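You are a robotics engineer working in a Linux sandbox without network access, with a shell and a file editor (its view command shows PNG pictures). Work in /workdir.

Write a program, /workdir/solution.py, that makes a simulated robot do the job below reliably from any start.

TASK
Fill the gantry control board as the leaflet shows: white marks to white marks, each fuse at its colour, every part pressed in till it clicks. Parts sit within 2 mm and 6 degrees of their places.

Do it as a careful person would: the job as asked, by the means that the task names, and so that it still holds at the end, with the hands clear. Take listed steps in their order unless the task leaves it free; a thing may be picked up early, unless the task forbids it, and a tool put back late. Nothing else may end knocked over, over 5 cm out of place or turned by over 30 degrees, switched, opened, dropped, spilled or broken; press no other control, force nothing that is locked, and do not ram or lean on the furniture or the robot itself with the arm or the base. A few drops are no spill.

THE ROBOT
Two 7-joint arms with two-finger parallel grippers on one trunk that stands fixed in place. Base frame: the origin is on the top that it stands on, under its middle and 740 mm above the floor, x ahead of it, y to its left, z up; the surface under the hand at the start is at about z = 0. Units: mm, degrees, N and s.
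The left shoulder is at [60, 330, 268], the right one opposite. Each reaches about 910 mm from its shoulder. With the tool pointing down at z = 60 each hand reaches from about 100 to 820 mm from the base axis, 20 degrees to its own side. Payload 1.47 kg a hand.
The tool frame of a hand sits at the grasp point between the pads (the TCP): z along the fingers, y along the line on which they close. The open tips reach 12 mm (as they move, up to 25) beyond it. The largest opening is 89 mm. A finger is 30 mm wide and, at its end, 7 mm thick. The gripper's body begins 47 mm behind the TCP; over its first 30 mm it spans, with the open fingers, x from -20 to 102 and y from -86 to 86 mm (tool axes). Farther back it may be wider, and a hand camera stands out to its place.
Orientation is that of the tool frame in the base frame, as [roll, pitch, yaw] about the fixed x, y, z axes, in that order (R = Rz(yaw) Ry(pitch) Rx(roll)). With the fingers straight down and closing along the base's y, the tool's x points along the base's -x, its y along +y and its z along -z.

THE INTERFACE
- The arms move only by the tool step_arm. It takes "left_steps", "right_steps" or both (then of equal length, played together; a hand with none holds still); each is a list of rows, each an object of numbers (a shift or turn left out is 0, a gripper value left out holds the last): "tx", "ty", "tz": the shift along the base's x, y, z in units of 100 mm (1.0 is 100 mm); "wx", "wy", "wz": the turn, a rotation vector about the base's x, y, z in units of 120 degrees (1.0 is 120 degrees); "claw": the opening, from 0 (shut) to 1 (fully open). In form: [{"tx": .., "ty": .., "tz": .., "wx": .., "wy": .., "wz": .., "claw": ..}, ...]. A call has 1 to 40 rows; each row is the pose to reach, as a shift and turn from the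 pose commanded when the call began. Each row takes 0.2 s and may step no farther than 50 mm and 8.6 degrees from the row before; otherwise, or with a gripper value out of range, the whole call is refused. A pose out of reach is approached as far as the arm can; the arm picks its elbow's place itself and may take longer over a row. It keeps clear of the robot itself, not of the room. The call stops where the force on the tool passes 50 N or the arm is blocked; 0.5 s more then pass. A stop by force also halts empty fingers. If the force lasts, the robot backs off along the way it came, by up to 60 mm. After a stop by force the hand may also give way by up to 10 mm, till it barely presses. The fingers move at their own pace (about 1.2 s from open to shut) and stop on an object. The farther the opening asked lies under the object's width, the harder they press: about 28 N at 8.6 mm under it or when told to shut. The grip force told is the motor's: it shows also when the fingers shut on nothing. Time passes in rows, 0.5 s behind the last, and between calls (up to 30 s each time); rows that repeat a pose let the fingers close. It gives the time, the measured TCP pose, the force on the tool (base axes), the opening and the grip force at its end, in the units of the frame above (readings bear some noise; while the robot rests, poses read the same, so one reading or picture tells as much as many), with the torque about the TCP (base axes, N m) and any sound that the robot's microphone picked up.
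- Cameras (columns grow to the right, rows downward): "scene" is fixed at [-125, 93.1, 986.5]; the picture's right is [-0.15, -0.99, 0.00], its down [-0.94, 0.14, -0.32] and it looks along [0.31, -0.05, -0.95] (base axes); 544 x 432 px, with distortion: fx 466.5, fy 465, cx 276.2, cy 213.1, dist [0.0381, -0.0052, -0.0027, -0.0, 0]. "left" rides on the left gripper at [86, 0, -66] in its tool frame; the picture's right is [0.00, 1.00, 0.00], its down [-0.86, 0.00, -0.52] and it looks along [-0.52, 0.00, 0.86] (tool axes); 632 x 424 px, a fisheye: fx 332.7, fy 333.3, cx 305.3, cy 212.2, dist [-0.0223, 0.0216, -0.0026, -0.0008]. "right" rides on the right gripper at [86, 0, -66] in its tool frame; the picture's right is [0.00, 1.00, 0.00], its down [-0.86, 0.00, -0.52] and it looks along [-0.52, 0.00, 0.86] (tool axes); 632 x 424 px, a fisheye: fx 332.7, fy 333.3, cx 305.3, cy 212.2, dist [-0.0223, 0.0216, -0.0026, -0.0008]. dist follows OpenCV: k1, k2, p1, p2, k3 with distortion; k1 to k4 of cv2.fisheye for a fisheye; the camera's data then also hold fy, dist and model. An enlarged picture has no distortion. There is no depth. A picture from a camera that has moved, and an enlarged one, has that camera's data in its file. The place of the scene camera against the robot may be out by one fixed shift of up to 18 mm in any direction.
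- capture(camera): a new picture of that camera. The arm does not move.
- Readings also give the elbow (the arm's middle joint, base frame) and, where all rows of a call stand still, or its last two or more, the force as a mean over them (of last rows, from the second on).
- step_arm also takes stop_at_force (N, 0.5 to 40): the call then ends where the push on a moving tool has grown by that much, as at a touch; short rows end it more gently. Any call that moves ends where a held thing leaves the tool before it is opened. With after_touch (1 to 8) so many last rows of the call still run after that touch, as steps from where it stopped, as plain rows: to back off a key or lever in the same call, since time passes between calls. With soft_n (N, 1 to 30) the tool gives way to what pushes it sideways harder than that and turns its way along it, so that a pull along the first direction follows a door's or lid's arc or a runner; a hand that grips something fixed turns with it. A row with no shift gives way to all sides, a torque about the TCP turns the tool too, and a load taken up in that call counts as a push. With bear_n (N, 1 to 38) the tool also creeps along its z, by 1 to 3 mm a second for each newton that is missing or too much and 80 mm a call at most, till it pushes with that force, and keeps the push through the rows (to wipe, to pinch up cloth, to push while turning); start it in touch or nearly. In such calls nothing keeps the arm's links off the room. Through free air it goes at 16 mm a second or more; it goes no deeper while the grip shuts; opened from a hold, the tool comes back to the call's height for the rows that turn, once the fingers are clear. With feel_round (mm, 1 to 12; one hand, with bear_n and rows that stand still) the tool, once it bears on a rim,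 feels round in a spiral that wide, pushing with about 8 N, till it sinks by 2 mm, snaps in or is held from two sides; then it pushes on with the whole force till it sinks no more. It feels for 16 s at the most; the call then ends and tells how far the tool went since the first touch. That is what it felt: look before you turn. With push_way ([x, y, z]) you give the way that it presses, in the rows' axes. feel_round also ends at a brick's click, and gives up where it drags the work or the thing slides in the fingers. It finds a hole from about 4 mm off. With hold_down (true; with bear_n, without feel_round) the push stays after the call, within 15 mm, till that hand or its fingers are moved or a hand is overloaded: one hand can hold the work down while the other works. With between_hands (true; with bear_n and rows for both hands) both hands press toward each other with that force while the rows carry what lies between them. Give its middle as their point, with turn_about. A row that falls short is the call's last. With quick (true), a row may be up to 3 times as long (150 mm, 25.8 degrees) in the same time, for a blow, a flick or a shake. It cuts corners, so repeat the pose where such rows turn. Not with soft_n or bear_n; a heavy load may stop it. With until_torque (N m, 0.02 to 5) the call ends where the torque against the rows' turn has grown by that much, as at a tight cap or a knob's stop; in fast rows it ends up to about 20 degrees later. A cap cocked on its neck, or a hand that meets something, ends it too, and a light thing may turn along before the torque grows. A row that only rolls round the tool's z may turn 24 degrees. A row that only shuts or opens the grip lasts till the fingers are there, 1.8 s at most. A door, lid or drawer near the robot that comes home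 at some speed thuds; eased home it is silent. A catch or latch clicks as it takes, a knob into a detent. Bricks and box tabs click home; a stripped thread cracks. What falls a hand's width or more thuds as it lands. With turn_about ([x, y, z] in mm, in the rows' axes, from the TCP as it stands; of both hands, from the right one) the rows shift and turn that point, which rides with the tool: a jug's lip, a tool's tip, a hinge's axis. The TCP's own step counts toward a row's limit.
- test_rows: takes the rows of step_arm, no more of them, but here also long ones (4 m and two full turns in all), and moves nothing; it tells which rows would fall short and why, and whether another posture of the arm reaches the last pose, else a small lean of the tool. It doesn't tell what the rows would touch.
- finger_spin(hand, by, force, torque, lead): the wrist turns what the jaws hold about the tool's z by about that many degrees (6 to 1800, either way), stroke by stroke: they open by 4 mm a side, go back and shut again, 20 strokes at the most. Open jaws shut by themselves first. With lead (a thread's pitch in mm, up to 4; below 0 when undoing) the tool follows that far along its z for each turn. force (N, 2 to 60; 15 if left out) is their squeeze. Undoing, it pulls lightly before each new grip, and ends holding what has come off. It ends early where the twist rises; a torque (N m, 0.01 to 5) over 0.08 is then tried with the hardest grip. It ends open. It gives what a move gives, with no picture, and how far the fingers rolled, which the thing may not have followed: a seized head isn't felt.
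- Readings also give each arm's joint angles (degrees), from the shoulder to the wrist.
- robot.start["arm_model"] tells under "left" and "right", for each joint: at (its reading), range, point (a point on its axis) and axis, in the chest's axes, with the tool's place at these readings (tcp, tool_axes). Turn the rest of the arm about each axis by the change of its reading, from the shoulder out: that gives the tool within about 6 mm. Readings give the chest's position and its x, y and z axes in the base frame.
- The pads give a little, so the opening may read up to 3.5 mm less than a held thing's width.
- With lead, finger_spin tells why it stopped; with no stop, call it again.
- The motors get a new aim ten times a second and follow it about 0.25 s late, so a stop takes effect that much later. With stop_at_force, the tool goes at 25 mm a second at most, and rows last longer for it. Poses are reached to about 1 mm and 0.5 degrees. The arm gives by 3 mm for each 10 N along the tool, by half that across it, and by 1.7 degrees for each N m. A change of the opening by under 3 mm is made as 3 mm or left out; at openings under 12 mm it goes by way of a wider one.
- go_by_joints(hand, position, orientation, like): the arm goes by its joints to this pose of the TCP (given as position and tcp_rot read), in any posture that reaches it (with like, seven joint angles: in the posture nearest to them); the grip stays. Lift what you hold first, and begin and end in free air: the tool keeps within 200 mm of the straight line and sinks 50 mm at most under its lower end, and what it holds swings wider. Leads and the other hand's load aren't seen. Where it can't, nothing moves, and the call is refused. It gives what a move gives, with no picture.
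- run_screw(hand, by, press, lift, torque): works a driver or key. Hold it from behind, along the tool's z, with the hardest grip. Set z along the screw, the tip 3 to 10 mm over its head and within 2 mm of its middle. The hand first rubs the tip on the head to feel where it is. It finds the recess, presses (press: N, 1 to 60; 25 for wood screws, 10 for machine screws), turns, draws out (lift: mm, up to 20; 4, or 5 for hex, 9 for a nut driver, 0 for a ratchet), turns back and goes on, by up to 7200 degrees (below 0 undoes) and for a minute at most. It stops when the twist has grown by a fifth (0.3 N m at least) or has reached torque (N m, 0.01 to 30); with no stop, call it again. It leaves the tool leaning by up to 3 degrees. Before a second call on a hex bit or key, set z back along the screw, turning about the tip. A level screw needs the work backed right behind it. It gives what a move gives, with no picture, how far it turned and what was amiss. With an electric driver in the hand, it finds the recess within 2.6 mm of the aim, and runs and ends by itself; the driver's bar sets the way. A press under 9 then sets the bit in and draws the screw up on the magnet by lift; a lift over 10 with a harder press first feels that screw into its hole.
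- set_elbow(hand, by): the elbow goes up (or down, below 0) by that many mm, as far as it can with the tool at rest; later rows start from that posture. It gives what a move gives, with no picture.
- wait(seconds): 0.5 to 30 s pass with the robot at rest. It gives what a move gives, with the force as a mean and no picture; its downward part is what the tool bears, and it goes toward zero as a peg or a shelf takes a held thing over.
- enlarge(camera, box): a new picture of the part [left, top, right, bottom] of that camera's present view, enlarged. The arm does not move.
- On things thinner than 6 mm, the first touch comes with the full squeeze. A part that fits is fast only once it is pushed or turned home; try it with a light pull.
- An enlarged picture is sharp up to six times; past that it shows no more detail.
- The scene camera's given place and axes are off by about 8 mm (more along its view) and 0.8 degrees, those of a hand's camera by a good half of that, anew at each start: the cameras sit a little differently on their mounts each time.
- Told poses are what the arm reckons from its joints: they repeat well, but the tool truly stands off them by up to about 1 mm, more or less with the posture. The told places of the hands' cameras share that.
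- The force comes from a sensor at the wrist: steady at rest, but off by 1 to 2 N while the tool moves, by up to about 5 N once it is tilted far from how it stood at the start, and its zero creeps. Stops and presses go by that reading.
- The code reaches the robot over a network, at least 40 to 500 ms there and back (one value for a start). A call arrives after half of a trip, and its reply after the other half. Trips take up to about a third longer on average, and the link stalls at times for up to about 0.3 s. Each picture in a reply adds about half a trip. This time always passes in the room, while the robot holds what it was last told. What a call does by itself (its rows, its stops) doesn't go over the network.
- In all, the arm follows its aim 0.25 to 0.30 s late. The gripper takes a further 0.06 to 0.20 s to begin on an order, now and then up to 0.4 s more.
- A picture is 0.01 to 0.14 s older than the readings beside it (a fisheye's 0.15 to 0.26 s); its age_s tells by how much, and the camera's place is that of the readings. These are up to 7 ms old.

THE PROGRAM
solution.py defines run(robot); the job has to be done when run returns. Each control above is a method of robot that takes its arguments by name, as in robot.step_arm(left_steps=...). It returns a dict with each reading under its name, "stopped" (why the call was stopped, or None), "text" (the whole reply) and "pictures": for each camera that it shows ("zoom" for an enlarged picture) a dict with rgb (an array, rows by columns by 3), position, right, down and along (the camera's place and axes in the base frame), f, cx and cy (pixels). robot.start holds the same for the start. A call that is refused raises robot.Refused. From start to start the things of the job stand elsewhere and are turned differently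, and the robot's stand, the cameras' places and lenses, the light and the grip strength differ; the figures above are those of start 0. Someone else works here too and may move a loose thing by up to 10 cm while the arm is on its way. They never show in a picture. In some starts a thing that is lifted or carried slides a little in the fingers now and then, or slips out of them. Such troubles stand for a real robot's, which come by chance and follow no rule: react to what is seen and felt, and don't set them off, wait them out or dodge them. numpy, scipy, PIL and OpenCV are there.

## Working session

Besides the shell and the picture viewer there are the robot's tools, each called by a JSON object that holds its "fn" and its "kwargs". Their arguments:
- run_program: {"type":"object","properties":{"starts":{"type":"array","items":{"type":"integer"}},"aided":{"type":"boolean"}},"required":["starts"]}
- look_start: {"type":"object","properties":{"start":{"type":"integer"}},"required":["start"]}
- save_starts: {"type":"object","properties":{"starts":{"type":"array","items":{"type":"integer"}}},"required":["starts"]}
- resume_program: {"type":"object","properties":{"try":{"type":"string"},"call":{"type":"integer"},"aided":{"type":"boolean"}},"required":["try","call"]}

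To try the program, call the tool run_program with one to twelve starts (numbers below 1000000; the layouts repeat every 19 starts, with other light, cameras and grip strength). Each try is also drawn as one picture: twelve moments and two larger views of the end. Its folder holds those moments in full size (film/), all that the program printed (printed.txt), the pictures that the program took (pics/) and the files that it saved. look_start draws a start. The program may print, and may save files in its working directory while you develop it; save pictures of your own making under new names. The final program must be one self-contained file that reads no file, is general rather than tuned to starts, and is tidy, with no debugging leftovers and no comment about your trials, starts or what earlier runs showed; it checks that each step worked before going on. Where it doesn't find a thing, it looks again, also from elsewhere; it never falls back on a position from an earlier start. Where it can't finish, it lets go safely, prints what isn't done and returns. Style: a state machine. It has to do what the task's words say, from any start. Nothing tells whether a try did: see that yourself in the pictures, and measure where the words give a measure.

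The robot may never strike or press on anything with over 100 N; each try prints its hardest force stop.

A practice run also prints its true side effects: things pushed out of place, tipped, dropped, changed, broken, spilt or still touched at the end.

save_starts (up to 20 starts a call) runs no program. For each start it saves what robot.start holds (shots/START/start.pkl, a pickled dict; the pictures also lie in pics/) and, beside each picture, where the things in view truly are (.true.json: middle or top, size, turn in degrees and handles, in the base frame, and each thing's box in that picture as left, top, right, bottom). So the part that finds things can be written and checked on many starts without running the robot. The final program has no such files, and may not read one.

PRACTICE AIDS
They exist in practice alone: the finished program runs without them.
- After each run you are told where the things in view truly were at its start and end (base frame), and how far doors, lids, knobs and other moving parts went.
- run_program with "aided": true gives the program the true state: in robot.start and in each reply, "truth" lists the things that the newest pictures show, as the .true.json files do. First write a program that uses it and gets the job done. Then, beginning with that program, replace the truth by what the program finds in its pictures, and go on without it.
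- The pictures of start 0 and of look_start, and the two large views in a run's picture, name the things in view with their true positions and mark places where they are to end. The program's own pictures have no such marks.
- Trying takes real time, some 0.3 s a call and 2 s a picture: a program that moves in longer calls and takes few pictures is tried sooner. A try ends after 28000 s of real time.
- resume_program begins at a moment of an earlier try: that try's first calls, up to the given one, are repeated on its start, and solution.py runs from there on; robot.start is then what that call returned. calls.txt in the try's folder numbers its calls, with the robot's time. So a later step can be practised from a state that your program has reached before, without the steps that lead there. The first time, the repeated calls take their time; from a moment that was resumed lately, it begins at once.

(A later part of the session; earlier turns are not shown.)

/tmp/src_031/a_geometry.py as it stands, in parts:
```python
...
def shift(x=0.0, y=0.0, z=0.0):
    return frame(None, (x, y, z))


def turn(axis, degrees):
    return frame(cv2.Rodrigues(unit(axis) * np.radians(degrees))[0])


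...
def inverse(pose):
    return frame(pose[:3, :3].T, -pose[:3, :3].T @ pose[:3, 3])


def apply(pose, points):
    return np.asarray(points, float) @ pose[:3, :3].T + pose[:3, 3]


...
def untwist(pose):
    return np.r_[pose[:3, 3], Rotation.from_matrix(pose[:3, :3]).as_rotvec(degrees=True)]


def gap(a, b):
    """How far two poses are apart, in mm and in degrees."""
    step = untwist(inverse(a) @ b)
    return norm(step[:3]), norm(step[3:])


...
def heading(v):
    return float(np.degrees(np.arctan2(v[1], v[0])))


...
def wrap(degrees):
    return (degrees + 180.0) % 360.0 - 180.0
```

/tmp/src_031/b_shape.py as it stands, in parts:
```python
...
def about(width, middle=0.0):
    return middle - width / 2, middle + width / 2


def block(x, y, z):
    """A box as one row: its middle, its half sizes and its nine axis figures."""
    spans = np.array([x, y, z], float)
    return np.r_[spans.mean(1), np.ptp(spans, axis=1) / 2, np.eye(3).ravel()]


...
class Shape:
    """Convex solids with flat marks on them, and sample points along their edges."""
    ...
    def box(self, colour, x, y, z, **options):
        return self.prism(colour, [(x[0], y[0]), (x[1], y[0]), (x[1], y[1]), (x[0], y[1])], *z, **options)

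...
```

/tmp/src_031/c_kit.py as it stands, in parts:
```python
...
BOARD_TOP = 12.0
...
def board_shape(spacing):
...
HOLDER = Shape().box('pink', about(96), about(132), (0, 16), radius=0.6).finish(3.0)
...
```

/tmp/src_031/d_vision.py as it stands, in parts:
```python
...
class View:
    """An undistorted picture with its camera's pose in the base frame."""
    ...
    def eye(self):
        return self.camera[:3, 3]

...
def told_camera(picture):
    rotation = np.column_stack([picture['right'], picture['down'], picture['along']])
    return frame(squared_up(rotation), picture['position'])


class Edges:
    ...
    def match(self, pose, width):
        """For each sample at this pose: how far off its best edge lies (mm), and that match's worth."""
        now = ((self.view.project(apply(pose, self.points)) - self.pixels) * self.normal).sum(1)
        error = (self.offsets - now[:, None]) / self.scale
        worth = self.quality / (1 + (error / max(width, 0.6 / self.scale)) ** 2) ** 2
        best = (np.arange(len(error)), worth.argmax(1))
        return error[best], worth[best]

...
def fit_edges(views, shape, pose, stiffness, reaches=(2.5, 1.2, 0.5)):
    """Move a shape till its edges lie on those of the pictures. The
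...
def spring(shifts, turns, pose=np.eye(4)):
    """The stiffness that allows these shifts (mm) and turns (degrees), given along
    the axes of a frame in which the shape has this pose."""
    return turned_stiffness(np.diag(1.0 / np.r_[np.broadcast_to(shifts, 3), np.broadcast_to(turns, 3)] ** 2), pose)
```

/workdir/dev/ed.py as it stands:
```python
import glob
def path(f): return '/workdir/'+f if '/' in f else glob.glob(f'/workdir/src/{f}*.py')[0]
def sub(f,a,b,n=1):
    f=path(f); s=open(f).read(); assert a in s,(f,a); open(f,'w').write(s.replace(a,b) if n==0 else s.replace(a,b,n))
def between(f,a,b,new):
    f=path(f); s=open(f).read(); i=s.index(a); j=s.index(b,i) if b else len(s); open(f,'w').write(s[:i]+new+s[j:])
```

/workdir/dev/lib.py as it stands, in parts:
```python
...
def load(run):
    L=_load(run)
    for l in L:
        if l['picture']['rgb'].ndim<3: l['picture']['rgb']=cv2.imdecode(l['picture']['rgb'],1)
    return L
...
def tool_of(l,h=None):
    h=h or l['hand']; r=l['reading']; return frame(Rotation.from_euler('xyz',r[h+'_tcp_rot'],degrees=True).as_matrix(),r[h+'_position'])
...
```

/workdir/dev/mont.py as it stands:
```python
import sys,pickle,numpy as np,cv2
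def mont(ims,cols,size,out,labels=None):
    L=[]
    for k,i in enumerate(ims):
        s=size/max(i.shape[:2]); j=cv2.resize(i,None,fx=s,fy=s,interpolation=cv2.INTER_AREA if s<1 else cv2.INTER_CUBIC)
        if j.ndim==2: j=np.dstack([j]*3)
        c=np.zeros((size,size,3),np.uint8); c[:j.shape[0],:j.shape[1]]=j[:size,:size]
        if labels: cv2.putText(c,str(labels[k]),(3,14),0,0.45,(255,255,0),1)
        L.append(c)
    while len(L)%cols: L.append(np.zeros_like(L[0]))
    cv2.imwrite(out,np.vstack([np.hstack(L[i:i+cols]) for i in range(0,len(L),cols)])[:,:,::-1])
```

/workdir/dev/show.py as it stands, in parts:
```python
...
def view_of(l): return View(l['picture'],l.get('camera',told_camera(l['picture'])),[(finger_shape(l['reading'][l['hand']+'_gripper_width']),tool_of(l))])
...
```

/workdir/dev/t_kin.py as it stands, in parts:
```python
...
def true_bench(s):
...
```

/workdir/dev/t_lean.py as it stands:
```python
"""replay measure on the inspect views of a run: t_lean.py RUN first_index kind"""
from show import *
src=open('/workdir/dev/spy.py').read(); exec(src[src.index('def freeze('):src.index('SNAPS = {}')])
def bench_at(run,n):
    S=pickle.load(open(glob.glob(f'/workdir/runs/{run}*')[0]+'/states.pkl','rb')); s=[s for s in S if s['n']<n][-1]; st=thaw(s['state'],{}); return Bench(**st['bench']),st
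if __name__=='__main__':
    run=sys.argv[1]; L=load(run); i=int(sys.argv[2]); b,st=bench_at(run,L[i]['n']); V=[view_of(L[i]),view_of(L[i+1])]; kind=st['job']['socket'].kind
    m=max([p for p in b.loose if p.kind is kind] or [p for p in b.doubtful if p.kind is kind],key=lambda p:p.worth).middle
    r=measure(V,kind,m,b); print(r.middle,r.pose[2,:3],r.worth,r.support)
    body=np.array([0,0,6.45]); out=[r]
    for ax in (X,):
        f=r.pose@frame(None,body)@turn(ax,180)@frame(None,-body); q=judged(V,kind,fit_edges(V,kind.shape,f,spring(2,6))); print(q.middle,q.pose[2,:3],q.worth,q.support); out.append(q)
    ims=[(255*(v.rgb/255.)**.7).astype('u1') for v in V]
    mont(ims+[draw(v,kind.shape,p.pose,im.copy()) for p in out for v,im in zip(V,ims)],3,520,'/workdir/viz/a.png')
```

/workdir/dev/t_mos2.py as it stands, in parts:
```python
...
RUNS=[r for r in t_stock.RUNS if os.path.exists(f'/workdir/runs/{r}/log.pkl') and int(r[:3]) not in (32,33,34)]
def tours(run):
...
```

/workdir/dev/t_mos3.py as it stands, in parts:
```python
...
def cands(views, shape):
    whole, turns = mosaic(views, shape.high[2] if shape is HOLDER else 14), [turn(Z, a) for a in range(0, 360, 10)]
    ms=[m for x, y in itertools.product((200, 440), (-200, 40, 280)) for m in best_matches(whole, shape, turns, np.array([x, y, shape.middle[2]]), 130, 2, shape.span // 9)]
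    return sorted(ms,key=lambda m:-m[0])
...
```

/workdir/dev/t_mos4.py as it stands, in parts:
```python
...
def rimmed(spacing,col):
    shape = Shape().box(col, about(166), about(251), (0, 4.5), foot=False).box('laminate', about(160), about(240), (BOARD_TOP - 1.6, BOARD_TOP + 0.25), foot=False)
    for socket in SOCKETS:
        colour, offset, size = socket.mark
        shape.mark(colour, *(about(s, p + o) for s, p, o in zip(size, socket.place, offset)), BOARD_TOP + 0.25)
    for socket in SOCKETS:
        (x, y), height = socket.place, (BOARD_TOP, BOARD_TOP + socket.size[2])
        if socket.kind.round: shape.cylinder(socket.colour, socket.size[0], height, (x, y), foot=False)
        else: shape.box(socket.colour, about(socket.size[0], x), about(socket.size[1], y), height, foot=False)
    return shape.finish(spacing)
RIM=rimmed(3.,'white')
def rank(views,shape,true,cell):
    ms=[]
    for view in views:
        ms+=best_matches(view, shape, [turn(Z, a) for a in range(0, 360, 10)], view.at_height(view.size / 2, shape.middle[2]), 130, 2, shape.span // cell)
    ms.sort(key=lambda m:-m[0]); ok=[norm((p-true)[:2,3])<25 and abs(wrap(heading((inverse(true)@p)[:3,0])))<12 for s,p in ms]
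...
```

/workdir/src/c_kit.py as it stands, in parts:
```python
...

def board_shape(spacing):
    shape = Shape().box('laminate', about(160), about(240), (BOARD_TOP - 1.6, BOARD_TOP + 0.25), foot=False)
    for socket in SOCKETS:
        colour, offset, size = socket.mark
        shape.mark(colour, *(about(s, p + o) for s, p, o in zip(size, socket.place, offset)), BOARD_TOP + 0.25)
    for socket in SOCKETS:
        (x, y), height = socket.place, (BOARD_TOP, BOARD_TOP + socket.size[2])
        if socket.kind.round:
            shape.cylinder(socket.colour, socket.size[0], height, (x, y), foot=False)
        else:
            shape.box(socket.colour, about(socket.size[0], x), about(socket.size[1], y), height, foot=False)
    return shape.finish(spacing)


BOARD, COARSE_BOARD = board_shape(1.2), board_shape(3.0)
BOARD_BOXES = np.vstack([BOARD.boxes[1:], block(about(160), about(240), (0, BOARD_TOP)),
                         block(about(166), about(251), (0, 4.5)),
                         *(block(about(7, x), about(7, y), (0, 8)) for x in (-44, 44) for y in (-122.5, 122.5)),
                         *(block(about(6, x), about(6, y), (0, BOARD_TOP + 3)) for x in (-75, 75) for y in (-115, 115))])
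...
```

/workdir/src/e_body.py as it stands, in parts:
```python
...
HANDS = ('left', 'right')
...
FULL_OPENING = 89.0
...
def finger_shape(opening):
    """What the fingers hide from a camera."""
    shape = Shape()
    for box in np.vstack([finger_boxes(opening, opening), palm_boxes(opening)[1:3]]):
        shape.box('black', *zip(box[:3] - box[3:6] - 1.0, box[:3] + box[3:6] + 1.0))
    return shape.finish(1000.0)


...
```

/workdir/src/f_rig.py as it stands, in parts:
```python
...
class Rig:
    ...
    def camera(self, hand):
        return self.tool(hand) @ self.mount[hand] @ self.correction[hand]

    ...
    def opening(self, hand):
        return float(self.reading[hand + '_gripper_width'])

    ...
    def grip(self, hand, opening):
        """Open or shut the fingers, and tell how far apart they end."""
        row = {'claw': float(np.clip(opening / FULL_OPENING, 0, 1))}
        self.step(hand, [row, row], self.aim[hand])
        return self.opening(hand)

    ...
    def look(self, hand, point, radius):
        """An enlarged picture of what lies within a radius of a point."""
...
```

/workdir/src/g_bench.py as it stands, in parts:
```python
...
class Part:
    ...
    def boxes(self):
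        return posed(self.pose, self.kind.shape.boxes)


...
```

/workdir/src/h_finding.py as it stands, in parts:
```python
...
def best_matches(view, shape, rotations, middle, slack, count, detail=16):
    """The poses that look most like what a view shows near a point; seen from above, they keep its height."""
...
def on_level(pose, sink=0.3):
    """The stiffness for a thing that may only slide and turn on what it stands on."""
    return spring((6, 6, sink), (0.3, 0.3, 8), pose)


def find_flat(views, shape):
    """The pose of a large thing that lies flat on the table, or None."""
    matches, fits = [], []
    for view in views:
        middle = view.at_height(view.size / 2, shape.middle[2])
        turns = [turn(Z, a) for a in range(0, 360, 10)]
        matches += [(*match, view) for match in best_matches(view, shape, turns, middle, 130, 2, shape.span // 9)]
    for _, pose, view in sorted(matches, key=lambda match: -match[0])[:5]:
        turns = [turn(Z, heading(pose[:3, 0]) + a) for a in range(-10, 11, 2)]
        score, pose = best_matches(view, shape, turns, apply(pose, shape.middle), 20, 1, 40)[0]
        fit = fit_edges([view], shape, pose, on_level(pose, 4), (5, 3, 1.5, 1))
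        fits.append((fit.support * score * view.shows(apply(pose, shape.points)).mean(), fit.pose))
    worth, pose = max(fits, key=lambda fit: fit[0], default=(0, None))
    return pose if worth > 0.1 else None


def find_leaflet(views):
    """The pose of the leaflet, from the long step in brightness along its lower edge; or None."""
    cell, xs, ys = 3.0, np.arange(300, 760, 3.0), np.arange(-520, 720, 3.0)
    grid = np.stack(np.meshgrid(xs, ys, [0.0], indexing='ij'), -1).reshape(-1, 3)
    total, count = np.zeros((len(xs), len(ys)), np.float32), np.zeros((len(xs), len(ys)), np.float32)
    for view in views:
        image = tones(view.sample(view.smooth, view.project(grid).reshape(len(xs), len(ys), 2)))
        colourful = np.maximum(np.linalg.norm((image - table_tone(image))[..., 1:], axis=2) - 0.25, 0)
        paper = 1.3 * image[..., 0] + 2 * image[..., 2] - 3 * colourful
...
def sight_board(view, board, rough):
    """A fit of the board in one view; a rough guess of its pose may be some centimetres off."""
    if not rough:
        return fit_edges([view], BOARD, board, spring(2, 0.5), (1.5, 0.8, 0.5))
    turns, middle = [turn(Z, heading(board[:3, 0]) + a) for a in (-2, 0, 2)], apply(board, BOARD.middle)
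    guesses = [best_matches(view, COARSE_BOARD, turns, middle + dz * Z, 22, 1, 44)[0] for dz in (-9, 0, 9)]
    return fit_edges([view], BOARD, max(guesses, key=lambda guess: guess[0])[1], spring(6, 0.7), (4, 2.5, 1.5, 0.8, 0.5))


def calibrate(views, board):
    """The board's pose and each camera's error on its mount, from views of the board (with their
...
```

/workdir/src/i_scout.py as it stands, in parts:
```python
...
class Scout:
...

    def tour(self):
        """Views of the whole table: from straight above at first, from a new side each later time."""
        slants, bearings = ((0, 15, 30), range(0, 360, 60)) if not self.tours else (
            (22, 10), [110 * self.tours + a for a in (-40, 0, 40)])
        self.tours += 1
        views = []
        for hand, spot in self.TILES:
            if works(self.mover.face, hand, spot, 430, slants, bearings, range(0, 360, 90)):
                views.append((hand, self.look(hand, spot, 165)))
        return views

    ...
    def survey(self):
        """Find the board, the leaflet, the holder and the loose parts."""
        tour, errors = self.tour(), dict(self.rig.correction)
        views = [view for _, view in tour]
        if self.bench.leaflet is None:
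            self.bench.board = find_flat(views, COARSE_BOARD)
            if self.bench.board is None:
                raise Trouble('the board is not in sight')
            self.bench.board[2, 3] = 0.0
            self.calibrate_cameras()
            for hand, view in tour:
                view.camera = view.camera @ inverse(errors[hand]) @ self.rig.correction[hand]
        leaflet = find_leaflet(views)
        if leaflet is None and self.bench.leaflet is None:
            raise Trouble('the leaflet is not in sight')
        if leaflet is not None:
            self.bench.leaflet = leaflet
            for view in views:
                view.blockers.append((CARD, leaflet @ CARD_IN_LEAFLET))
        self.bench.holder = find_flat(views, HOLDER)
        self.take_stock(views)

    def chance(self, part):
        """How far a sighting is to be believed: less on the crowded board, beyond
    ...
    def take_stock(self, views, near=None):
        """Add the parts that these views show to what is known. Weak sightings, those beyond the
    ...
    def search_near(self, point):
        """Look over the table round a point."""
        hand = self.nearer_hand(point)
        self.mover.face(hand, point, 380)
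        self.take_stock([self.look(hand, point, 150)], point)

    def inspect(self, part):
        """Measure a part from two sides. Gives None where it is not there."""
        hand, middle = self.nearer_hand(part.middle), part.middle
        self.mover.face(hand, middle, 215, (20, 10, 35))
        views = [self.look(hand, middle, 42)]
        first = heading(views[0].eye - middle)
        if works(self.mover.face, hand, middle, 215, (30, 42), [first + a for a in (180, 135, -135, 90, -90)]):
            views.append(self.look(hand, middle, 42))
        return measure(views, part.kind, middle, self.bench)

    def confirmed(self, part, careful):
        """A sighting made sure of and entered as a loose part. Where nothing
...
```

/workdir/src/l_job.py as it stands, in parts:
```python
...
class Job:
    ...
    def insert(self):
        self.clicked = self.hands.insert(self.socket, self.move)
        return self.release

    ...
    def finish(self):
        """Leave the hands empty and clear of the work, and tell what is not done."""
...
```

```bash
cd /workdir && cat > /tmp/e4.py <<'EOF'
import sys; sys.path.insert(0,'/workdir/dev')
from ed import *
sub('c',"""def board_shape(spacing):
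    shape = Shape().box('laminate',""","""def with_board(shape):
    shape.box('laminate',""")
sub('c',"""    return shape.finish(spacing)


BOARD, COARSE_BOARD = board_shape(1.2), board_shape(3.0)
""","""    return shape


BOARD = with_board(Shape()).finish(1.2)
COARSE_BOARD = with_board(Shape().box('white', about(166), about(251), (0, 4.5), foot=False)).finish(3.0)
""")
sub('c',"""np.vstack([BOARD.boxes[1:], block(about(160), about(240), (0, BOARD_TOP)),
                         block(about(166), about(251), (0, 4.5)),
""","""np.vstack([BOARD.boxes[1:], block(about(160), about(240), (0, BOARD_TOP)), COARSE_BOARD.boxes[0],
""")
sub('h',"130, 2, shape.span // 9)]","130, 2, shape.span // 7)]")
sub('h',"key=lambda match: -match[0])[:5]:\n        turns","key=lambda match: -match[0])[:10]:\n        turns")
sub('h',"for a in (-2, 0, 2)], apply(board, BOARD.middle)","for a in (-2, 0, 2)], apply(board, COARSE_BOARD.middle)")
sub('h',"def find_leaflet(views):",'''def refit_holder(views, pose, doubt):
    """The holder's pose, which may be off by some mm, made more exact in views from calibrated cameras."""
    pose = shift(*pose[:2, 3]) @ turn(Z, heading(pose[:3, 0]))
    fit = fit_edges(views, HOLDER, pose, spring((doubt, doubt, 0.01), (0.01, 0.01, doubt / 3)), doubt * np.array([1, 0.6, 0.3]))
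    return fit.pose if fit.support > 0.4 else pose


def find_leaflet(views):''')
sub('i',"""        self.bench.holder = find_flat(views, HOLDER)
""","""        holder = find_flat(views, HOLDER)
        if holder is not None:
            self.bench.holder = refit_holder(views, holder, 6.0)
""")
sub('i',"""            views.append(self.look(hand, middle, 42))
        return measure""","""            views.append(self.look(hand, middle, 42))
        if self.bench.holder is not None:
            self.bench.holder = refit_holder(views, self.bench.holder, 2.0)
        return measure""")
sub('i',"""                views.append((hand, self.look(hand, spot, 165)))
""","""                views.append((hand, self.overlook(hand, spot, 165)))
""")
sub('i',"        self.take_stock([self.look(hand, point, 150)], point)","        self.take_stock([self.overlook(hand, point, 150)], point)")
sub('i',"    def tour(self):",'''    def overlook(self, hand, point, radius):
        """A wide view from high up, with the fingers opened out of its way."""
        if self.rig.opening(hand) < FULL_OPENING - 5:
            self.rig.grip(hand, FULL_OPENING)
        return self.look(hand, point, radius)

    def tour(self):''')
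EOF
python3 /tmp/e4.py && cat > dev/t_mos5.py <<'EOF'
from t_mos2 import *
for run in eval('RUNS'+(sys.argv[1] if len(sys.argv)>1 else '')):
    bd,lf,ho,_=true_bench(int(run.split('start')[1]))
    b=pickle.load(open(f'/workdir/runs/{run}/bench.pkl','rb')) if os.path.exists(f'/workdir/runs/{run}/bench.pkl') else None
    d=lambda p,q,k=1:None if p is None else np.r_[(p-q)[:3,3],wrap(k*heading((inverse(q)@p)[:3,0]))/k].round(1)
    for T in tours(run):
        mk=lambda l,c:View(l['picture'],told_camera(l['picture'])@c,[(finger_shape(l['reading'][l['hand']+'_gripper_width']),tool_of(l))])
        t=time.time(); p=find_flat([mk(l,np.eye(4)) for l in T],COARSE_BOARD); t1=time.time()-t
        V=[mk(l,b['corr'][l['hand']]) for l in T]; h=find_flat(V,HOLDER); h2=None if h is None else refit_holder(V,h,6.)
        print(run,'board',d(p,bd),'holder',d(h,ho,2),d(h2,ho,2),f'{t1:.1f}s',flush=True)
    L=load(run); out=[]
    for i,l in enumerate(L[:-1]):
        if l['tag'][0]==L[i+1]['tag'][0]=='locate' and L[i-1]['tag'][0]!='locate' and h2 is not None:
            h3=refit_holder([view_of(l),view_of(L[i+1])],h2,2.)
            if gap(h3,h2)[0]>1e-3: out.append(str(d(h3,ho,2)[[0,1,3]]))
            h2=h3
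    print('      close',*out)
EOF
OMP_NUM_THREADS=1 timeout 570 python3 dev/t_mos5.py
```

```text
010_start12 board [ 1.2 -1.1 -3.7 -0.5] holder [3.8 0.9 0.2 0.4] [ 3.8  0.9 -0.   0.3] 1.9s
      close
010_start13 board [ 0.9 -4.  -3.  -0.1] holder [-3.8 -0.6 -2.3 -0.1] [-3.8 -0.6  0.  -0.1] 2.0s
      close
013_start2 board [ 1.1 -3.7 -3.3 -0.4] holder [-4.9 -2.1 -6.4 -0.6] [-4.9 -2.1  0.  -0.6] 2.0s
      close
013_start6 board [ 2.5 -3.4  0.5 -0. ] holder [-3.9 -3.8  7.5  0.1] [-3.9 -3.8  0.   0.1] 1.7s
      close
013_start8 board [ 1.3  3.1 -1.9 -0.2] holder [ 1.1 -0.  -0.3  0.1] [1.1 0.  0.  0.1] 1.9s
      close
013_start11 board [-1.4 -1.2  5.7  0.1] holder [ 0.3  1.1  5.6 -0.3] [ 0.3  1.1  0.  -0.3] 1.7s
      close
013_start15 board [-5.8  0.1 -1.2  0.1] holder [-0.1  4.6 -3.7  0.1] [-0.1  4.6  0.   0.1] 1.8s
      close
013_start18 board [-4.3 -2.3 -3.3  0.6] holder [-3.2 -2.  -3.7 -0.2] [-3.2 -2.   0.  -0.2] 1.8s
      close
019_start4 board [-10.5  -0.3  -2.    0. ] holder [-0.7  0.4 -0.1  0.2] [-0.7  0.5 -0.   0.1] 1.7s
      close
024_start0 board [-3.4  2.   2.6  0.1] holder [-0.6  0.3  0.4  0. ] [-0.6  0.3  0.   0. ] 1.7s
      close [-0.7  1.  -0. ]
027_start1 board [0.1 0.4 1.8 0.4] holder [0.8 2.1 0.1 0.4] [ 0.8  2.  -0.   0.2] 1.9s
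027_start1 board [0.9 0.5 0.5 0.5] holder [ 3.1  2.  -0.6  0.4] [3.1 2.  0.  0.4] 1.8s
      close [3.3 2.  1.1]
028_start22 board [ 5.5  0.4 -1.2 -0.3] holder [-3.2 -2.7  0.   0. ] [-3.2 -2.7  0.   0. ] 2.1s
028_start22 board [ 1.3 -7.6 -3.1 -0.5] holder [-0.4 -1.1  0.6 -0.1] [-0.5 -1.2  0.  -0.1] 2.0s
      close [-0.5 -1.2 -0.1] [-0.2 -1.5 -0.1]
028_start25 board [ 1.9  1.   4.9 -0.5] holder [ 0.1  0.4 -0.   0. ] [0.1 0.4 0.  0. ] 2.0s
      close [-0.1  0.4 -0.1] [-0.1  0.4 -0. ] [-0.6  0.4 -0.2]
029_start27 board [-5.7 -2.2 -0.9 -0.2] holder [ 0.3 -1.4 -0.  -0. ] [ 0.1 -1.5  0.  -0.2] 1.9s
      close [-0.1 -0.7 -0.2] [-0.1  0.3 -0.2] [-0.6  0.3 -0.1]
029_start30 board [ 0.2 -1.6  2.  -0.3] holder [-0.2 -0.7 -1.  -0.7] [-0.2 -0.7  0.  -0.7] 1.7s
      close [ 0.6  0.8 -0.5] [ 0.2  0.4 -0.6]
029_start31 board [ 2.2 -1.7 -2.1 -0.1] holder [1.5 0.3 1.1 0.4] [1.6 0.1 0.  0.4] 1.7s
      close [1.3 0.8 0.9] [1.  0.6 0.4] [1.  0.6 0.3]
029_start37 board [0.5 3.3 3.7 0.4] holder [ 0.5  0.1 -1.1  0.2] [ 0.4 -0.  -0.   0.2] 2.0s
      close [ 0.1 -0.   0.2] [0.4 0.1 0.1]
030_start40 board [-9.5  0.8 -3.3  0.1] holder [1.1 0.6 0.1 0.2] [1.  0.6 0.  0.3] 1.7s
      close [ 0.5 -0.2  0.5]
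030_start46 board [ 7.6 -2.3 -2.5 -0.1] holder [-0.1 -0.1  0.1 -0. ] [-0.1 -0.1  0.  -0. ] 1.9s
      close [-0.1  0.8 -0. ] [ 0.4  0.7 -0. ]
030_start47 board [ 1.2 -7.4  0.7  0.2] holder [ 1.8 -1.7 -0.6  0. ] [ 1.8 -1.8 -0.  -0. ] 2.1s
      close [ 2.2 -1.8  0. ]
030_start48 board [-2.6  9.8 -2.9 -0. ] holder [-1.3  1.  -0.3  0.2] [-0.1  1.  -0.   0.1] 1.9s
      close
030_start51 board [-4.7  9.2  0.2  0.4] holder [-1.2  0.  -0.1  0.5] [-1.2  0.   0.   0.5] 1.7s
      close [0.2 0.  0.3]
030_start53 board [ 0.2 -2.9 -5.9 -0.1] holder [ 0.1 -1.   0.  -0.2] [ 0.  -1.   0.  -0.1] 1.7s
      close [ 0.  -1.  -0.1]
030_start54 board [ 2.2  2.8 -1.8  0.4] holder [ 0.6  0.3 -0.9  0.1] [0.4 0.2 0.  0.1] 2.1s
      close [0.2 0.1 0.3]
030_start55 board [-7.9  4.   4.3 -0. ] holder [-2.2 -0.5 -0.9  0. ] [-2.2 -0.5  0.   0. ] 1.8s
      close [-0.5  0.6  0.1] [0.2 0.5 0.1] [ 0.  -2.   0.2]
031_start38 board [ 6.2 -2.1  2.8 -0.2] holder [ 0.8 -0.4  0.6 -0. ] [ 0.7 -0.3  0.   0. ] 1.8s
      close [ 0.2 -0.8  0.1] [0.5 0.4 0.1]
031_start39 board [ 6.9 -2.5  4.4 -0.3] holder [-0.3 -0.3  0.3  0.1] [-0.3 -0.3  0.   0.1] 1.3s
      close [ 0.2 -0.3  0.3]
031_start41 board [ 1.4 -1.8  6.1  0.8] holder [ 0.1  1.7 -0.5  0.7] [0.1 1.7 0.  0.7] 1.2s
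031_start41 board [-4.7 -1.   8.5  1.2] holder [4.2 0.2 6.6 0.8] [4.2 0.2 0.  0.8] 1.2s
      close
031_start42 board [-3.3  2.4 -3.7 -0.3] holder [-0.  -0.5  0.4 -0.2] [-0.1 -0.5  0.  -0. ] 1.4s
      close [-0.4 -0.5 -0.1] [ 0.  -0.7 -0.3]
031_start43 board [-0.8  3.4  0.4 -0.5] holder [-2.4 -0.8 -0.8 -0.7] [-2.5 -0.6  0.  -0.6] 1.2s
031_start43 board [ 1.2  2.   0.9 -0.5] holder [-2.3 -1.5 -1.3 -0.7] [-2.5 -0.4 -0.  -0.6] 1.2s
      close [-3.3  1.1 -0.6]
031_start44 board [-1.4  1.5  2.4  0.2] holder [1.  0.4 0.2 0.6] [1.  0.4 0.  0.5] 1.2s
      close [ 1.9 -0.7  1. ] [ 0.3 -0.8  0.8] [ 0.2 -0.8  0.8] [ 0.1 -0.8  0.7] [ 0.5 -0.4  0.7]
031_start45 board [ 1.   3.5  0.8 -0.2] holder [ 0.7 -2.2 -0.   0.1] [ 0.8 -2.3 -0.  -0. ] 1.2s
      close [ 1.1 -1.4  0.1] [ 1.  -0.7  0.3]
031_start49 board [ 0.2 -0.4 -3.3  0.6] holder [0.7 0.3 0.2 0. ] [ 0.8 -0.3 -0.  -0. ] 1.2s
      close [ 0.3 -0.   0. ] [ 0.8 -2.3  0.1]
031_start50 board [-3.   0.3  1.5 -0.1] holder [ 0.2 -1.1  0.1  0.1] [ 0.3 -1.   0.   0.3] 1.2s
      close
031_start52 board [-0.5  0.9  1.6 -0. ] holder [ 1.4 -1.  -0.3 -0.1] [ 1.3 -0.9  0.   0. ] 1.3s
      close [ 1.3 -0.1 -0. ] [ 0.1 -0.1  0.2]
031_start56 board [3.1 0.4 3.5 0.2] holder [ 0.9  0.3 -0.7  0.1] [0.9 0.8 0.  0.2] 1.2s
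031_start56 board [-2.4  1.5  2.6  0.3] holder [ 4.1 -2.2 -7.4  0.1] [ 0.8 -0.8  0.   0.2] 1.2s
      close [ 0.8 -0.8  0.2] [-0.2  1.7  0.4] [0.1 3.1 0.2] [0.3 3.2 0.1] [0.1 0.6 0.2] [0.4 0.5 0.2] [0.8 0.3 0.1] [0.9 0.5 0.2] [0.9 0.4 0.2]
031_start65 board [-4.  -2.   0.  -0.2] holder [ 0.1 -0.2 -0.9 -0. ] [-0.1 -0.5 -0.  -0.1] 1.8s
      close [ 0.2 -0.9 -0.1] [ 0.  -0.9 -0.1]
```

```bash
cd /workdir && cat > /tmp/e5.py <<'EOF'
import sys; sys.path.insert(0,'/workdir/dev')
from ed import *
between('h',"def refit_holder(","def find_leaflet",'''def find_holder(views):
    """The holder's pose from the views of calibrated cameras, or None."""
    pose = find_flat(views, HOLDER)
    if pose is None:
        return None
    pose = shift(*pose[:2, 3]) @ turn(Z, heading(pose[:3, 0]))
    return fit_edges(views, HOLDER, pose, on_level(pose, 0.01), (6, 4, 2)).pose


''')
sub('i',"""        holder = find_flat(views, HOLDER)
        if holder is not None:
            self.bench.holder = refit_holder(views, holder, 6.0)
""","""        holder = find_holder(views)
        if holder is not None:
            self.bench.holder = holder
""")
sub('i',"""        if self.bench.holder is not None:
            self.bench.holder = refit_holder(views, self.bench.holder, 2.0)
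""","")
EOF
python3 /tmp/e5.py && cat > dev/t_mos5.py <<'EOF'
from t_mos2 import *
for run in eval('RUNS'+(sys.argv[1] if len(sys.argv)>1 else '')):
    bd,lf,ho,_=true_bench(int(run.split('start')[1]))
    b=pickle.load(open(f'/workdir/runs/{run}/bench.pkl','rb')) if os.path.exists(f'/workdir/runs/{run}/bench.pkl') else None
    d=lambda p,q,k=1:None if p is None else np.r_[(p-q)[:3,3],wrap(k*heading((inverse(q)@p)[:3,0]))/k].round(1)
    for T in tours(run):
        mk=lambda l,c:View(l['picture'],told_camera(l['picture'])@c,[(finger_shape(l['reading'][l['hand']+'_gripper_width']),tool_of(l))])
        V=[mk(l,b['corr'][l['hand']]) for l in T]; h=find_holder(V)
        print(run[4:],d(h,ho,2),end='; ',flush=True)
EOF
OMP_NUM_THREADS=1 timeout 570 python3 dev/t_mos5.py '[8:]'; cat dev/t_cal.py
```

```text
start4 [-0.7  0.4 -0.   0.1]; start0 [-0.   0.3 -0.  -0.7]; start1 [ 0.7  2.  -0.   0.2]; start1 [ 0.1  2.   0.  -0.1]; start22 [-0.2 -1.  -0.  -0.2]; start22 [-0.4 -1.2  0.  -0.1]; start25 [0.1 0.5 0.  0.3]; start27 [ 0.1 -1.5  0.  -0.2]; start30 [-0.4 -0.4 -0.  -0.7]; start31 [1.6 0.1 0.  0.4]; start37 [ 0.4  0.  -0.   0.2]; start40 [0.9 0.6 0.  0.3]; start46 [-0.  -0.2 -0.  -0. ]; start47 [ 1.8 -1.8 -0.  -0. ]; start48 [-0.2  1.  -0.   0.1]; start51 [-0.8 -0.2  0.  -0.4]; start53 [ 0.  -1.   0.  -0.1]; start54 [0.4 0.2 0.  0.1]; start55 [-0.5 -0.6  0.  -0.8]; start38 [ 0.7 -0.3  0.   0. ]; start39 [-0.7 -0.2  0.  -0. ]; start41 [-0.1  1.7 -0.   0.5]; start41 [ 1.1 -0.1  0.   0.1]; start42 [-0.1 -0.5  0.  -0. ]; start43 [-2.5 -0.6  0.  -0.6]; start43 [-2.6 -0.4 -0.  -0.6]; start44 [1.  0.4 0.  0.5]; start45 [ 0.8 -2.3 -0.  -0. ]; start49 [ 0.8 -0.3 -0.  -0.1]; start50 [ 0.3 -1.   0.   0.3]; start52 [ 1.3 -0.9  0.   0. ]; start56 [0.9 0.8 0.  0.1]; start56 [ 0.8 -0.7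  0.   0.2]; start65 [-0.2 -0.4 -0.  -0.1]; from lib import *
for run in sys.argv[1:]:
    b=pickle.load(open(f'/workdir/runs/{run}/bench.pkl','rb')); L=load(run)
    S=[l for l in L if l['tag']=='survey'][12:]
    V=[(l['hand'],View(l['picture'],told_camera(l['picture']),[(finger_shape(88.7),tool_of(l))])) for l in S]
    t=time.time(); board,corr=calibrate(V,b['board']@shift(5,-6)@turn(Z,1)); print(time.time()-t,[round(sight_board(v,board,False).support,2) for _,v in V])
    b['board'],b['corr']=board,corr
    bench=Bench(board=board,leaflet=b['leaflet'],holder=b['holder'])
    s=int(run.split('start')[1])
    for i in range(20):
        I=[l for l in L if l['tag'][:2]==('inspect',i)]
        if not I: break
        views=[View(l['picture'],told_camera(l['picture'])@corr[l['hand']],[(finger_shape(88.7),tool_of(l))]) for l in I]
        k=kind_of(I[0]['tag'][2]); m=measure(views,k,I[0]['tag'][3],bench)
        c=min((np.array(t['centre']) for kk,t in true_parts(s) if kk is k),key=lambda c:norm(c-m.middle))
        print(k.name,m.middle-c,m.pose[2,:3],round(m.worth,2))
```

```bash
cd /workdir && cat > dev/t_cal2.py <<'EOF'
from t_mos2 import *
for run in eval('RUNS'+(sys.argv[1] if len(sys.argv)>1 else '')):
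    bd,lf,ho,_=true_bench(int(run.split('start')[1])); b=pickle.load(open(f'/workdir/runs/{run}/bench.pkl','rb')); L=load(run)
    mk=lambda l:View(l['picture'],told_camera(l['picture']),[(finger_shape(l['reading'][l['hand']+'_gripper_width']),tool_of(l))])
    p=find_flat([mk(l) for l in tours(run)[0]],COARSE_BOARD); p[2,3]=0
    V=[(l['hand'],mk(l)) for l in L[:40] if l['tag'][0]=='survey' and abs(tool_of(l)[2,3]-175)<2]
    board,corr=calibrate(V,p)
    print(run,len(V),untwist(inverse(bd)@board)[[0,1,5]],untwist(inverse(b['board'])@board)[[0,1,5]],[np.round(gap(corr[h],b['corr'][h]),2) for h in HANDS],min(round(sight_board(v,board,False).support,2) for _,v in V),flush=True)
EOF
OMP_NUM_THREADS=1 timeout 570 python3 dev/t_cal2.py '[11:]'
```

```text
028_start22 10 [-0.18 -0.69 -0.23] [-0.22 -0.35  0.02] [array([0.41, 0.09]), array([0.71, 0.06])] 0.72
028_start25 10 [-0.05 -0.27 -0.26] [-0.02  0.02 -0.  ] [array([0.48, 0.04]), array([0.54, 0.08])] 0.67
029_start27 8 [ 0.14 -0.71 -0.11] [-0.33 -0.21  0.  ] [array([0.41, 0.05]), array([0.78, 0.07])] 0.67
029_start30 10 [ 0.11  0.19 -0.34] [-0.25  0.16  0.01] [array([0.57, 0.08]), array([1.1, 0.1])] 0.72
029_start31 8 [-0.2  -0.23 -0.08] [-0.19 -0.32 -0.02] [array([0.65, 0.1 ]), array([0.71, 0.09])] 0.7
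029_start37 9 [-0.58  0.82  0.16] [-0.6   0.29  0.02] [array([1.08, 0.19]), array([0.88, 0.07])] 0.32
030_start40 10 [0.51 0.43 0.24] [0.18 0.01 0.06] [array([0.71, 0.16]), array([0.72, 0.11])] 0.63
030_start46 8 [ 0.29 -0.88 -0.06] [ 0.18 -0.81 -0.04] [array([0.38, 0.23]), array([0.61, 0.19])] 0.64
030_start47 10 [-0.11  0.13  0.05] [-0.61  0.48  0.03] [array([2.96, 0.06]), array([0.71, 0.11])] 0.4
030_start48 10 [-0.05  0.27  0.13] [0.07 0.2  0.04] [array([0.55, 0.04]), array([0.84, 0.03])] 0.71
030_start51 10 [-0.57  0.8   0.51] [-0.93 -0.11  0.02] [array([0.42, 0.13]), array([1.09, 0.21])] 0.2
030_start53 10 [-0.04 -0.27 -0.23] [-0.15  0.04  0.03] [array([0.57, 0.09]), array([0.57, 0.09])] 0.69
030_start54 9 [0.05 0.48 0.2 ] [ 0.07 -0.06 -0.01] [array([0.48, 0.07]), array([0.39, 0.05])] 0.69Traceback (most recent call last):
  File "/workdir/dev/t_cal2.py", line 7, in <module>
    board,corr=calibrate(V,p)
               ~~~~~~~~~^^^^^
  File "/workdir/src/h_finding.py", line 410, in calibrate
    raise Trouble('the cameras do not see the board well')
lib.Trouble: the cameras do not see the board well
```

```bash
cd /workdir && cat > dev/t_cal2.py <<'EOF'
from t_mos2 import *
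import lib
NEW=COARSE_BOARD; OLD=with_board(Shape()).finish(3.)
for run in eval('RUNS'+(sys.argv[1] if len(sys.argv)>1 else '')):
    bd,lf,ho,_=true_bench(int(run.split('start')[1])); b=pickle.load(open(f'/workdir/runs/{run}/bench.pkl','rb')); L=load(run)
    mk=lambda l:View(l['picture'],tool_of(l)@b['mount'][l['hand']],[(finger_shape(l['reading'][l['hand']+'_gripper_width']),tool_of(l))])
    lib.COARSE_BOARD=NEW; p=find_flat([mk(l) for l in tours(run)[0]],COARSE_BOARD); p[2,3]=0
    for name,sh in (('new',NEW),('old',OLD)):
        lib.COARSE_BOARD=sh
        V=[(l['hand'],mk(l)) for l in L[:60] if l['tag'][0]=='survey' and abs(tool_of(l)[2,3]-175)<2]
        print(run,name,[round(float(sight_board(v,p,True).support),2) for _,v in V],end=' ')
        try: board,corr=calibrate(V,p)
        except Trouble: print('FAIL'); continue
        print(untwist(inverse(b['board'])@board)[[0,1,5]],[np.round(gap(corr[h],b['corr'][h])[0],2).item() for h in HANDS],min(round(sight_board(v,board,False).support,2) for _,v in V),flush=True)
EOF
OMP_NUM_THREADS=1 timeout 570 python3 dev/t_cal2.py '[16:]'
```

```text
029_start37 new [0.39, 0.36, 0.74, 0.42, 0.76, 0.77, 0.55, 0.45, 0.3] [-1.03 -0.22  0.02] [0.28, 2.12] 0.22
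029_start37 old [0.35, 0.3, 0.74, 0.42, 0.66, 0.77, 0.55, 0.32, 0.3] [-0. -0. -0.] [0.01, 0.0] 0.75
030_start40 new [0.65, 0.32, 0.48, 0.36, 0.29, 0.67, 0.68, 0.67, 0.33, 0.73] [-0. -0.  0.] [0.0, 0.03] 0.63
030_start40 old [0.65, 0.63, 0.47, 0.36, 0.23, 0.67, 0.68, 0.44, 0.69, 0.73] [-0. -0.  0.] [0.0, 0.03] 0.63
030_start46 new [0.81, 0.71, 0.79, 0.75, 0.64, 0.75, 0.7, 0.31] [ 0. -0. -0.] [0.03, 0.02] 0.65
030_start46 old [0.82, 0.71, 0.79, 0.75, 0.64, 0.75, 0.7, 0.73] [-0. -0. -0.] [0.0, 0.02] 0.64
030_start47 new [0.78, 0.26, 0.36, 0.73, 0.74, 0.33, 0.34, 0.76, 0.74, 0.36] [-0.39  0.39  0.03] [1.12, 0.05] 0.39
030_start47 old [0.78, 0.32, 0.39, 0.73, 0.33, 0.56, 0.34, 0.41, 0.74, 0.35] [0. 0. 0.] [0.01, 0.02] 0.73
030_start48 new [0.33, 0.75, 0.33, 0.37, 0.4, 0.78, 0.39, 0.26, 0.71, 0.81] [-1.34 -0.87 -0.01] [2.89, 0.51] 0.19
030_start48 old [0.32, 0.24, 0.22, 0.37, 0.42, 0.78, 0.78, 0.26, 0.72, 0.41] [-0.62 -0.42 -0.01] [0.02, 5.73] 0.31
030_start51 new [0.75, 0.76, 0.79, 0.55, 0.24, 0.34, 0.81, 0.43, 0.77, 0.85] [-0. -0. -0.] [0.0, 0.01] 0.73
030_start51 old [0.75, 0.76, 0.79, 0.72, 0.44, 0.81, 0.81, 0.35, 0.77, 0.85] [ 0. -0. -0.] [0.01, 0.01] 0.73
030_start53 new [0.36, 0.71, 0.76, 0.7, 0.7, 0.82, 0.82, 0.78, 0.76, 0.84] [-0. -0. -0.] [0.02, 0.01] 0.7
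030_start53 old [0.7, 0.71, 0.76, 0.7, 0.7, 0.82, 0.82, 0.78, 0.76, 0.84] [-0. -0. -0.] [0.02, 0.01] 0.7
030_start54 new [0.33, 0.76, 0.29, 0.73, 0.72, 0.45, 0.69, 0.43, 0.7] [0.04 0.03 0.  ] [0.46, 0.01] 0.69
030_start54 old [0.75, 0.76, 0.36, 0.49, 0.72, 0.6, 0.69, 0.42, 0.7] [0.05 0.03 0.  ] [0.47, 0.01] 0.69
030_start55 new [0.28, 0.34, 0.51, 0.35, 0.26, 0.3, 0.73, 0.72, 0.29, 0.75] [-1.51  1.02 -0.03] [0.05, 4.36] 0.21
030_start55 old [0.29, 0.72, 0.51, 0.35, 0.33, 0.76, 0.73, 0.53, 0.3, 0.75] [-0. -0.  0.] [0.0, 0.01] 0.7
031_start38 new [0.73, 0.33, 0.71, 0.71, 0.64, 0.34, 0.76, 0.72, 0.72, 0.78] [ 0.  0. -0.] [0.02, 0.01] 0.69
031_start38 old [0.73, 0.33, 0.76, 0.36, 0.69, 0.74, 0.76, 0.72, 0.34, 0.78] [ 0.  0. -0.] [0.01, 0.01] 0.69
031_start39 new [0.65, 0.64, 0.67, 0.65, 0.58, 0.68, 0.65, 0.66] [-0. -0.  0.] [0.01, 0.01] 0.58
031_start39 old [0.66, 0.64, 0.59, 0.65, 0.58, 0.68, 0.65, 0.66] [-0. -0.  0.] [0.02, 0.01] 0.58
031_start41 new [0.68, 0.41, 0.39, 0.38, 0.67, 0.76, 0.76, 0.74, 0.72, 0.36] [-0.  0. -0.] [0.01, 0.01] 0.63
031_start41 old [0.68, 0.41, 0.34, 0.38, 0.67, 0.76, 0.76, 0.74, 0.72, 0.39] [-0.  0. -0.] [0.01, 0.01] 0.63
031_start42 new [0.69, 0.66, 0.58, 0.54, 0.35, 0.77, 0.77, 0.76, 0.54, 0.43] [ 0. -0. -0.] [0.02, 0.01] 0.66
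031_start42 old [0.69, 0.66, 0.72, 0.68, 0.69, 0.77, 0.77, 0.71, 0.52, 0.42] [ 0. -0. -0.] [0.02, 0.01] 0.66
031_start43 new [0.33, 0.79, 0.81, 0.77, 0.4, 0.72, 0.31, 0.73, 0.69, 0.74] [ 0. -0. -0.] [0.01, 0.01] 0.69
031_start43 old [0.53, 0.79, 0.81, 0.77, 0.77, 0.72, 0.72, 0.73, 0.69, 0.74] [ 0. -0. -0.] [0.01, 0.01] 0.69
031_start44 new [0.71, 0.36, 0.78, 0.56, 0.71, 0.3, 0.73, 0.42, 0.45, 0.35] [-0.02  0.03 -0.02] [1.23, 0.02] 0.68
031_start44 old [0.71, 0.74, 0.78, 0.56, 0.71, 0.76, 0.74, 0.65, 0.41, 0.35] [-0.02  0.03 -0.02] [1.22, 0.03] 0.68
031_start45 new [0.27, 0.73, 0.71, 0.73, 0.7, 0.31, 0.81, 0.77, 0.79, 0.74] [ 0. -0. -0.] [0.01, 0.01] 0.7
031_start45 old [0.27, 0.73, 0.71, 0.73, 0.7, 0.85, 0.81, 0.77, 0.79, 0.74] [ 0. -0. -0.] [0.01, 0.01] 0.7
031_start49 new [0.66, 0.68, 0.67, 0.67, 0.64, 0.78, 0.29, 0.72, 0.51, 0.71] [ 0.  0. -0.] [0.01, 0.01] 0.64
031_start49 old [0.66, 0.68, 0.67, 0.67, 0.64, 0.78, 0.36, 0.72, 0.51, 0.71] [ 0.  0. -0.] [0.01, 0.01] 0.64
031_start50 new [0.77, 0.78, 0.76, 0.77, 0.41, 0.35, 0.31, 0.76] [ 0.  0. -0.] [0.02, 0.02] 0.74
031_start50 old [0.77, 0.78, 0.76, 0.24, 0.77, 0.35, 0.3, 0.76] [ 0.  0. -0.] [0.0, 0.02] 0.74
031_start52 new [0.8, 0.37, 0.76, 0.54, 0.58, 0.66, 0.63, 0.64, 0.68, 0.26] [-0. -0. -0.] [0.02, 0.01] 0.63
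031_start52 old [0.8, 0.82, 0.76, 0.54, 0.77, 0.66, 0.64, 0.64, 0.68, 0.34] [-0. -0. -0.] [0.02, 0.01] 0.63
031_start56 new [0.77, 0.29, 0.75, 0.76, 0.74, 0.27, 0.77, 0.73, 0.29] [-0. -0. -0.] [0.01, 0.01] 0.73
031_start56 old [0.77, 0.32, 0.75, 0.42, 0.74, 0.25, 0.77, 0.73, 0.8] [-0. -0. -0.] [0.01, 0.01] 0.73
031_start65 new [0.84, 0.78, 0.54, 0.77, 0.24, 0.49, 0.26, 0.75] [-0. -0. -0.] [0.01, 0.01] 0.7
031_start65 old [0.84, 0.78, 0.54, 0.77, 0.25, 0.49, 0.7, 0.75] [-0. -0. -0.] [0.01, 0.01] 0.7
```

```bash
cd /workdir && cat > dev/t_cal3.py <<'EOF'
from t_mos2 import *
import lib
NEW=COARSE_BOARD; OLD=with_board(Shape()).finish(3.)
rng=np.random.default_rng(0); res={}
def guess(view,board,sh,dz,detail,turns=(-2,0,2)):
    return best_matches(view, sh, [turn(Z, heading(board[:3, 0]) + a) for a in turns], apply(board, sh.middle) + dz * Z, 22, 1, detail)[0]
def fe(view,g,reaches=(4, 2.5, 1.5, 0.8, 0.5),sp=(6,.7)): return fit_edges([view], BOARD, g, spring(*sp), reaches)
for run in RUNS[11::2]:
    b=pickle.load(open(f'/workdir/runs/{run}/bench.pkl','rb')); L=load(run)
    for l in [l for l in L[:60] if l['tag'][0]=='survey' and abs(tool_of(l)[2,3]-175)<2]:
        v=View(l['picture'],tool_of(l)@b['mount'][l['hand']],[(finger_shape(l['reading'][l['hand']+'_gripper_width']),tool_of(l))])
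        true=v.camera@inverse(v.camera@b['corr'][l['hand']])@b['board']
        p=b['board']@shift(*rng.normal(0,4,2))@turn(Z,rng.normal(0,.4))
        for name,sh in (('new',NEW),('old',OLD)):
            t=time.time(); G=[guess(v,p,sh,dz,44) for dz in (-9,0,9)]; g=max(G,key=lambda g:g[0])[1]; t1=time.time()-t
            res.setdefault(name+' err',[]).append(np.abs(untwist(inverse(true)@g)))
            res.setdefault(name,[]).append(fe(v,g).support)
            t=time.time(); res.setdefault(name+' any',[]).append(max(fe(v,g[1]).support for g in G)); t2=time.time()-t
            res.setdefault(name+' long',[]).append(fe(v,g,(6,5,4,3,2.5,1.5,.8,.5)).support)
            res.setdefault(name+' twice',[]).append(fe(v,fe(v,g,(4,4,3)).pose).support)
        res.setdefault('true tilt',[]).append(np.abs(untwist(inverse(true)@b['board'])))
for k,r in res.items():
    r=np.array(r); print(k,(r>.55).mean().round(2) if r.ndim==1 else (np.median(r,0),np.percentile(r,90,0)))
print(t1,t2,len(r))
EOF
OMP_NUM_THREADS=1 timeout 570 python3 dev/t_cal3.py
```

```text
new err (array([1.79, 1.33, 3.18, 0.19, 0.19, 0.3 ]), array([5.56, 3.7 , 8.34, 0.44, 0.41, 1.7 ]))
new 0.62
new any 0.88
new long 0.84
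new twice 0.79
old err (array([1.76, 1.35, 3.95, 0.19, 0.18, 0.29]), array([5.41, 3.78, 8.78, 0.44, 0.41, 1.6 ]))
old 0.65
old any 0.88
old long 0.92
old twice 0.91
true tilt (array([2.47, 2.48, 1.96, 0.19, 0.18, 0.09]), array([5.65, 5.37, 7.38, 0.44, 0.41, 0.22]))
0.0602262020111084 0.15022969245910645 122
```

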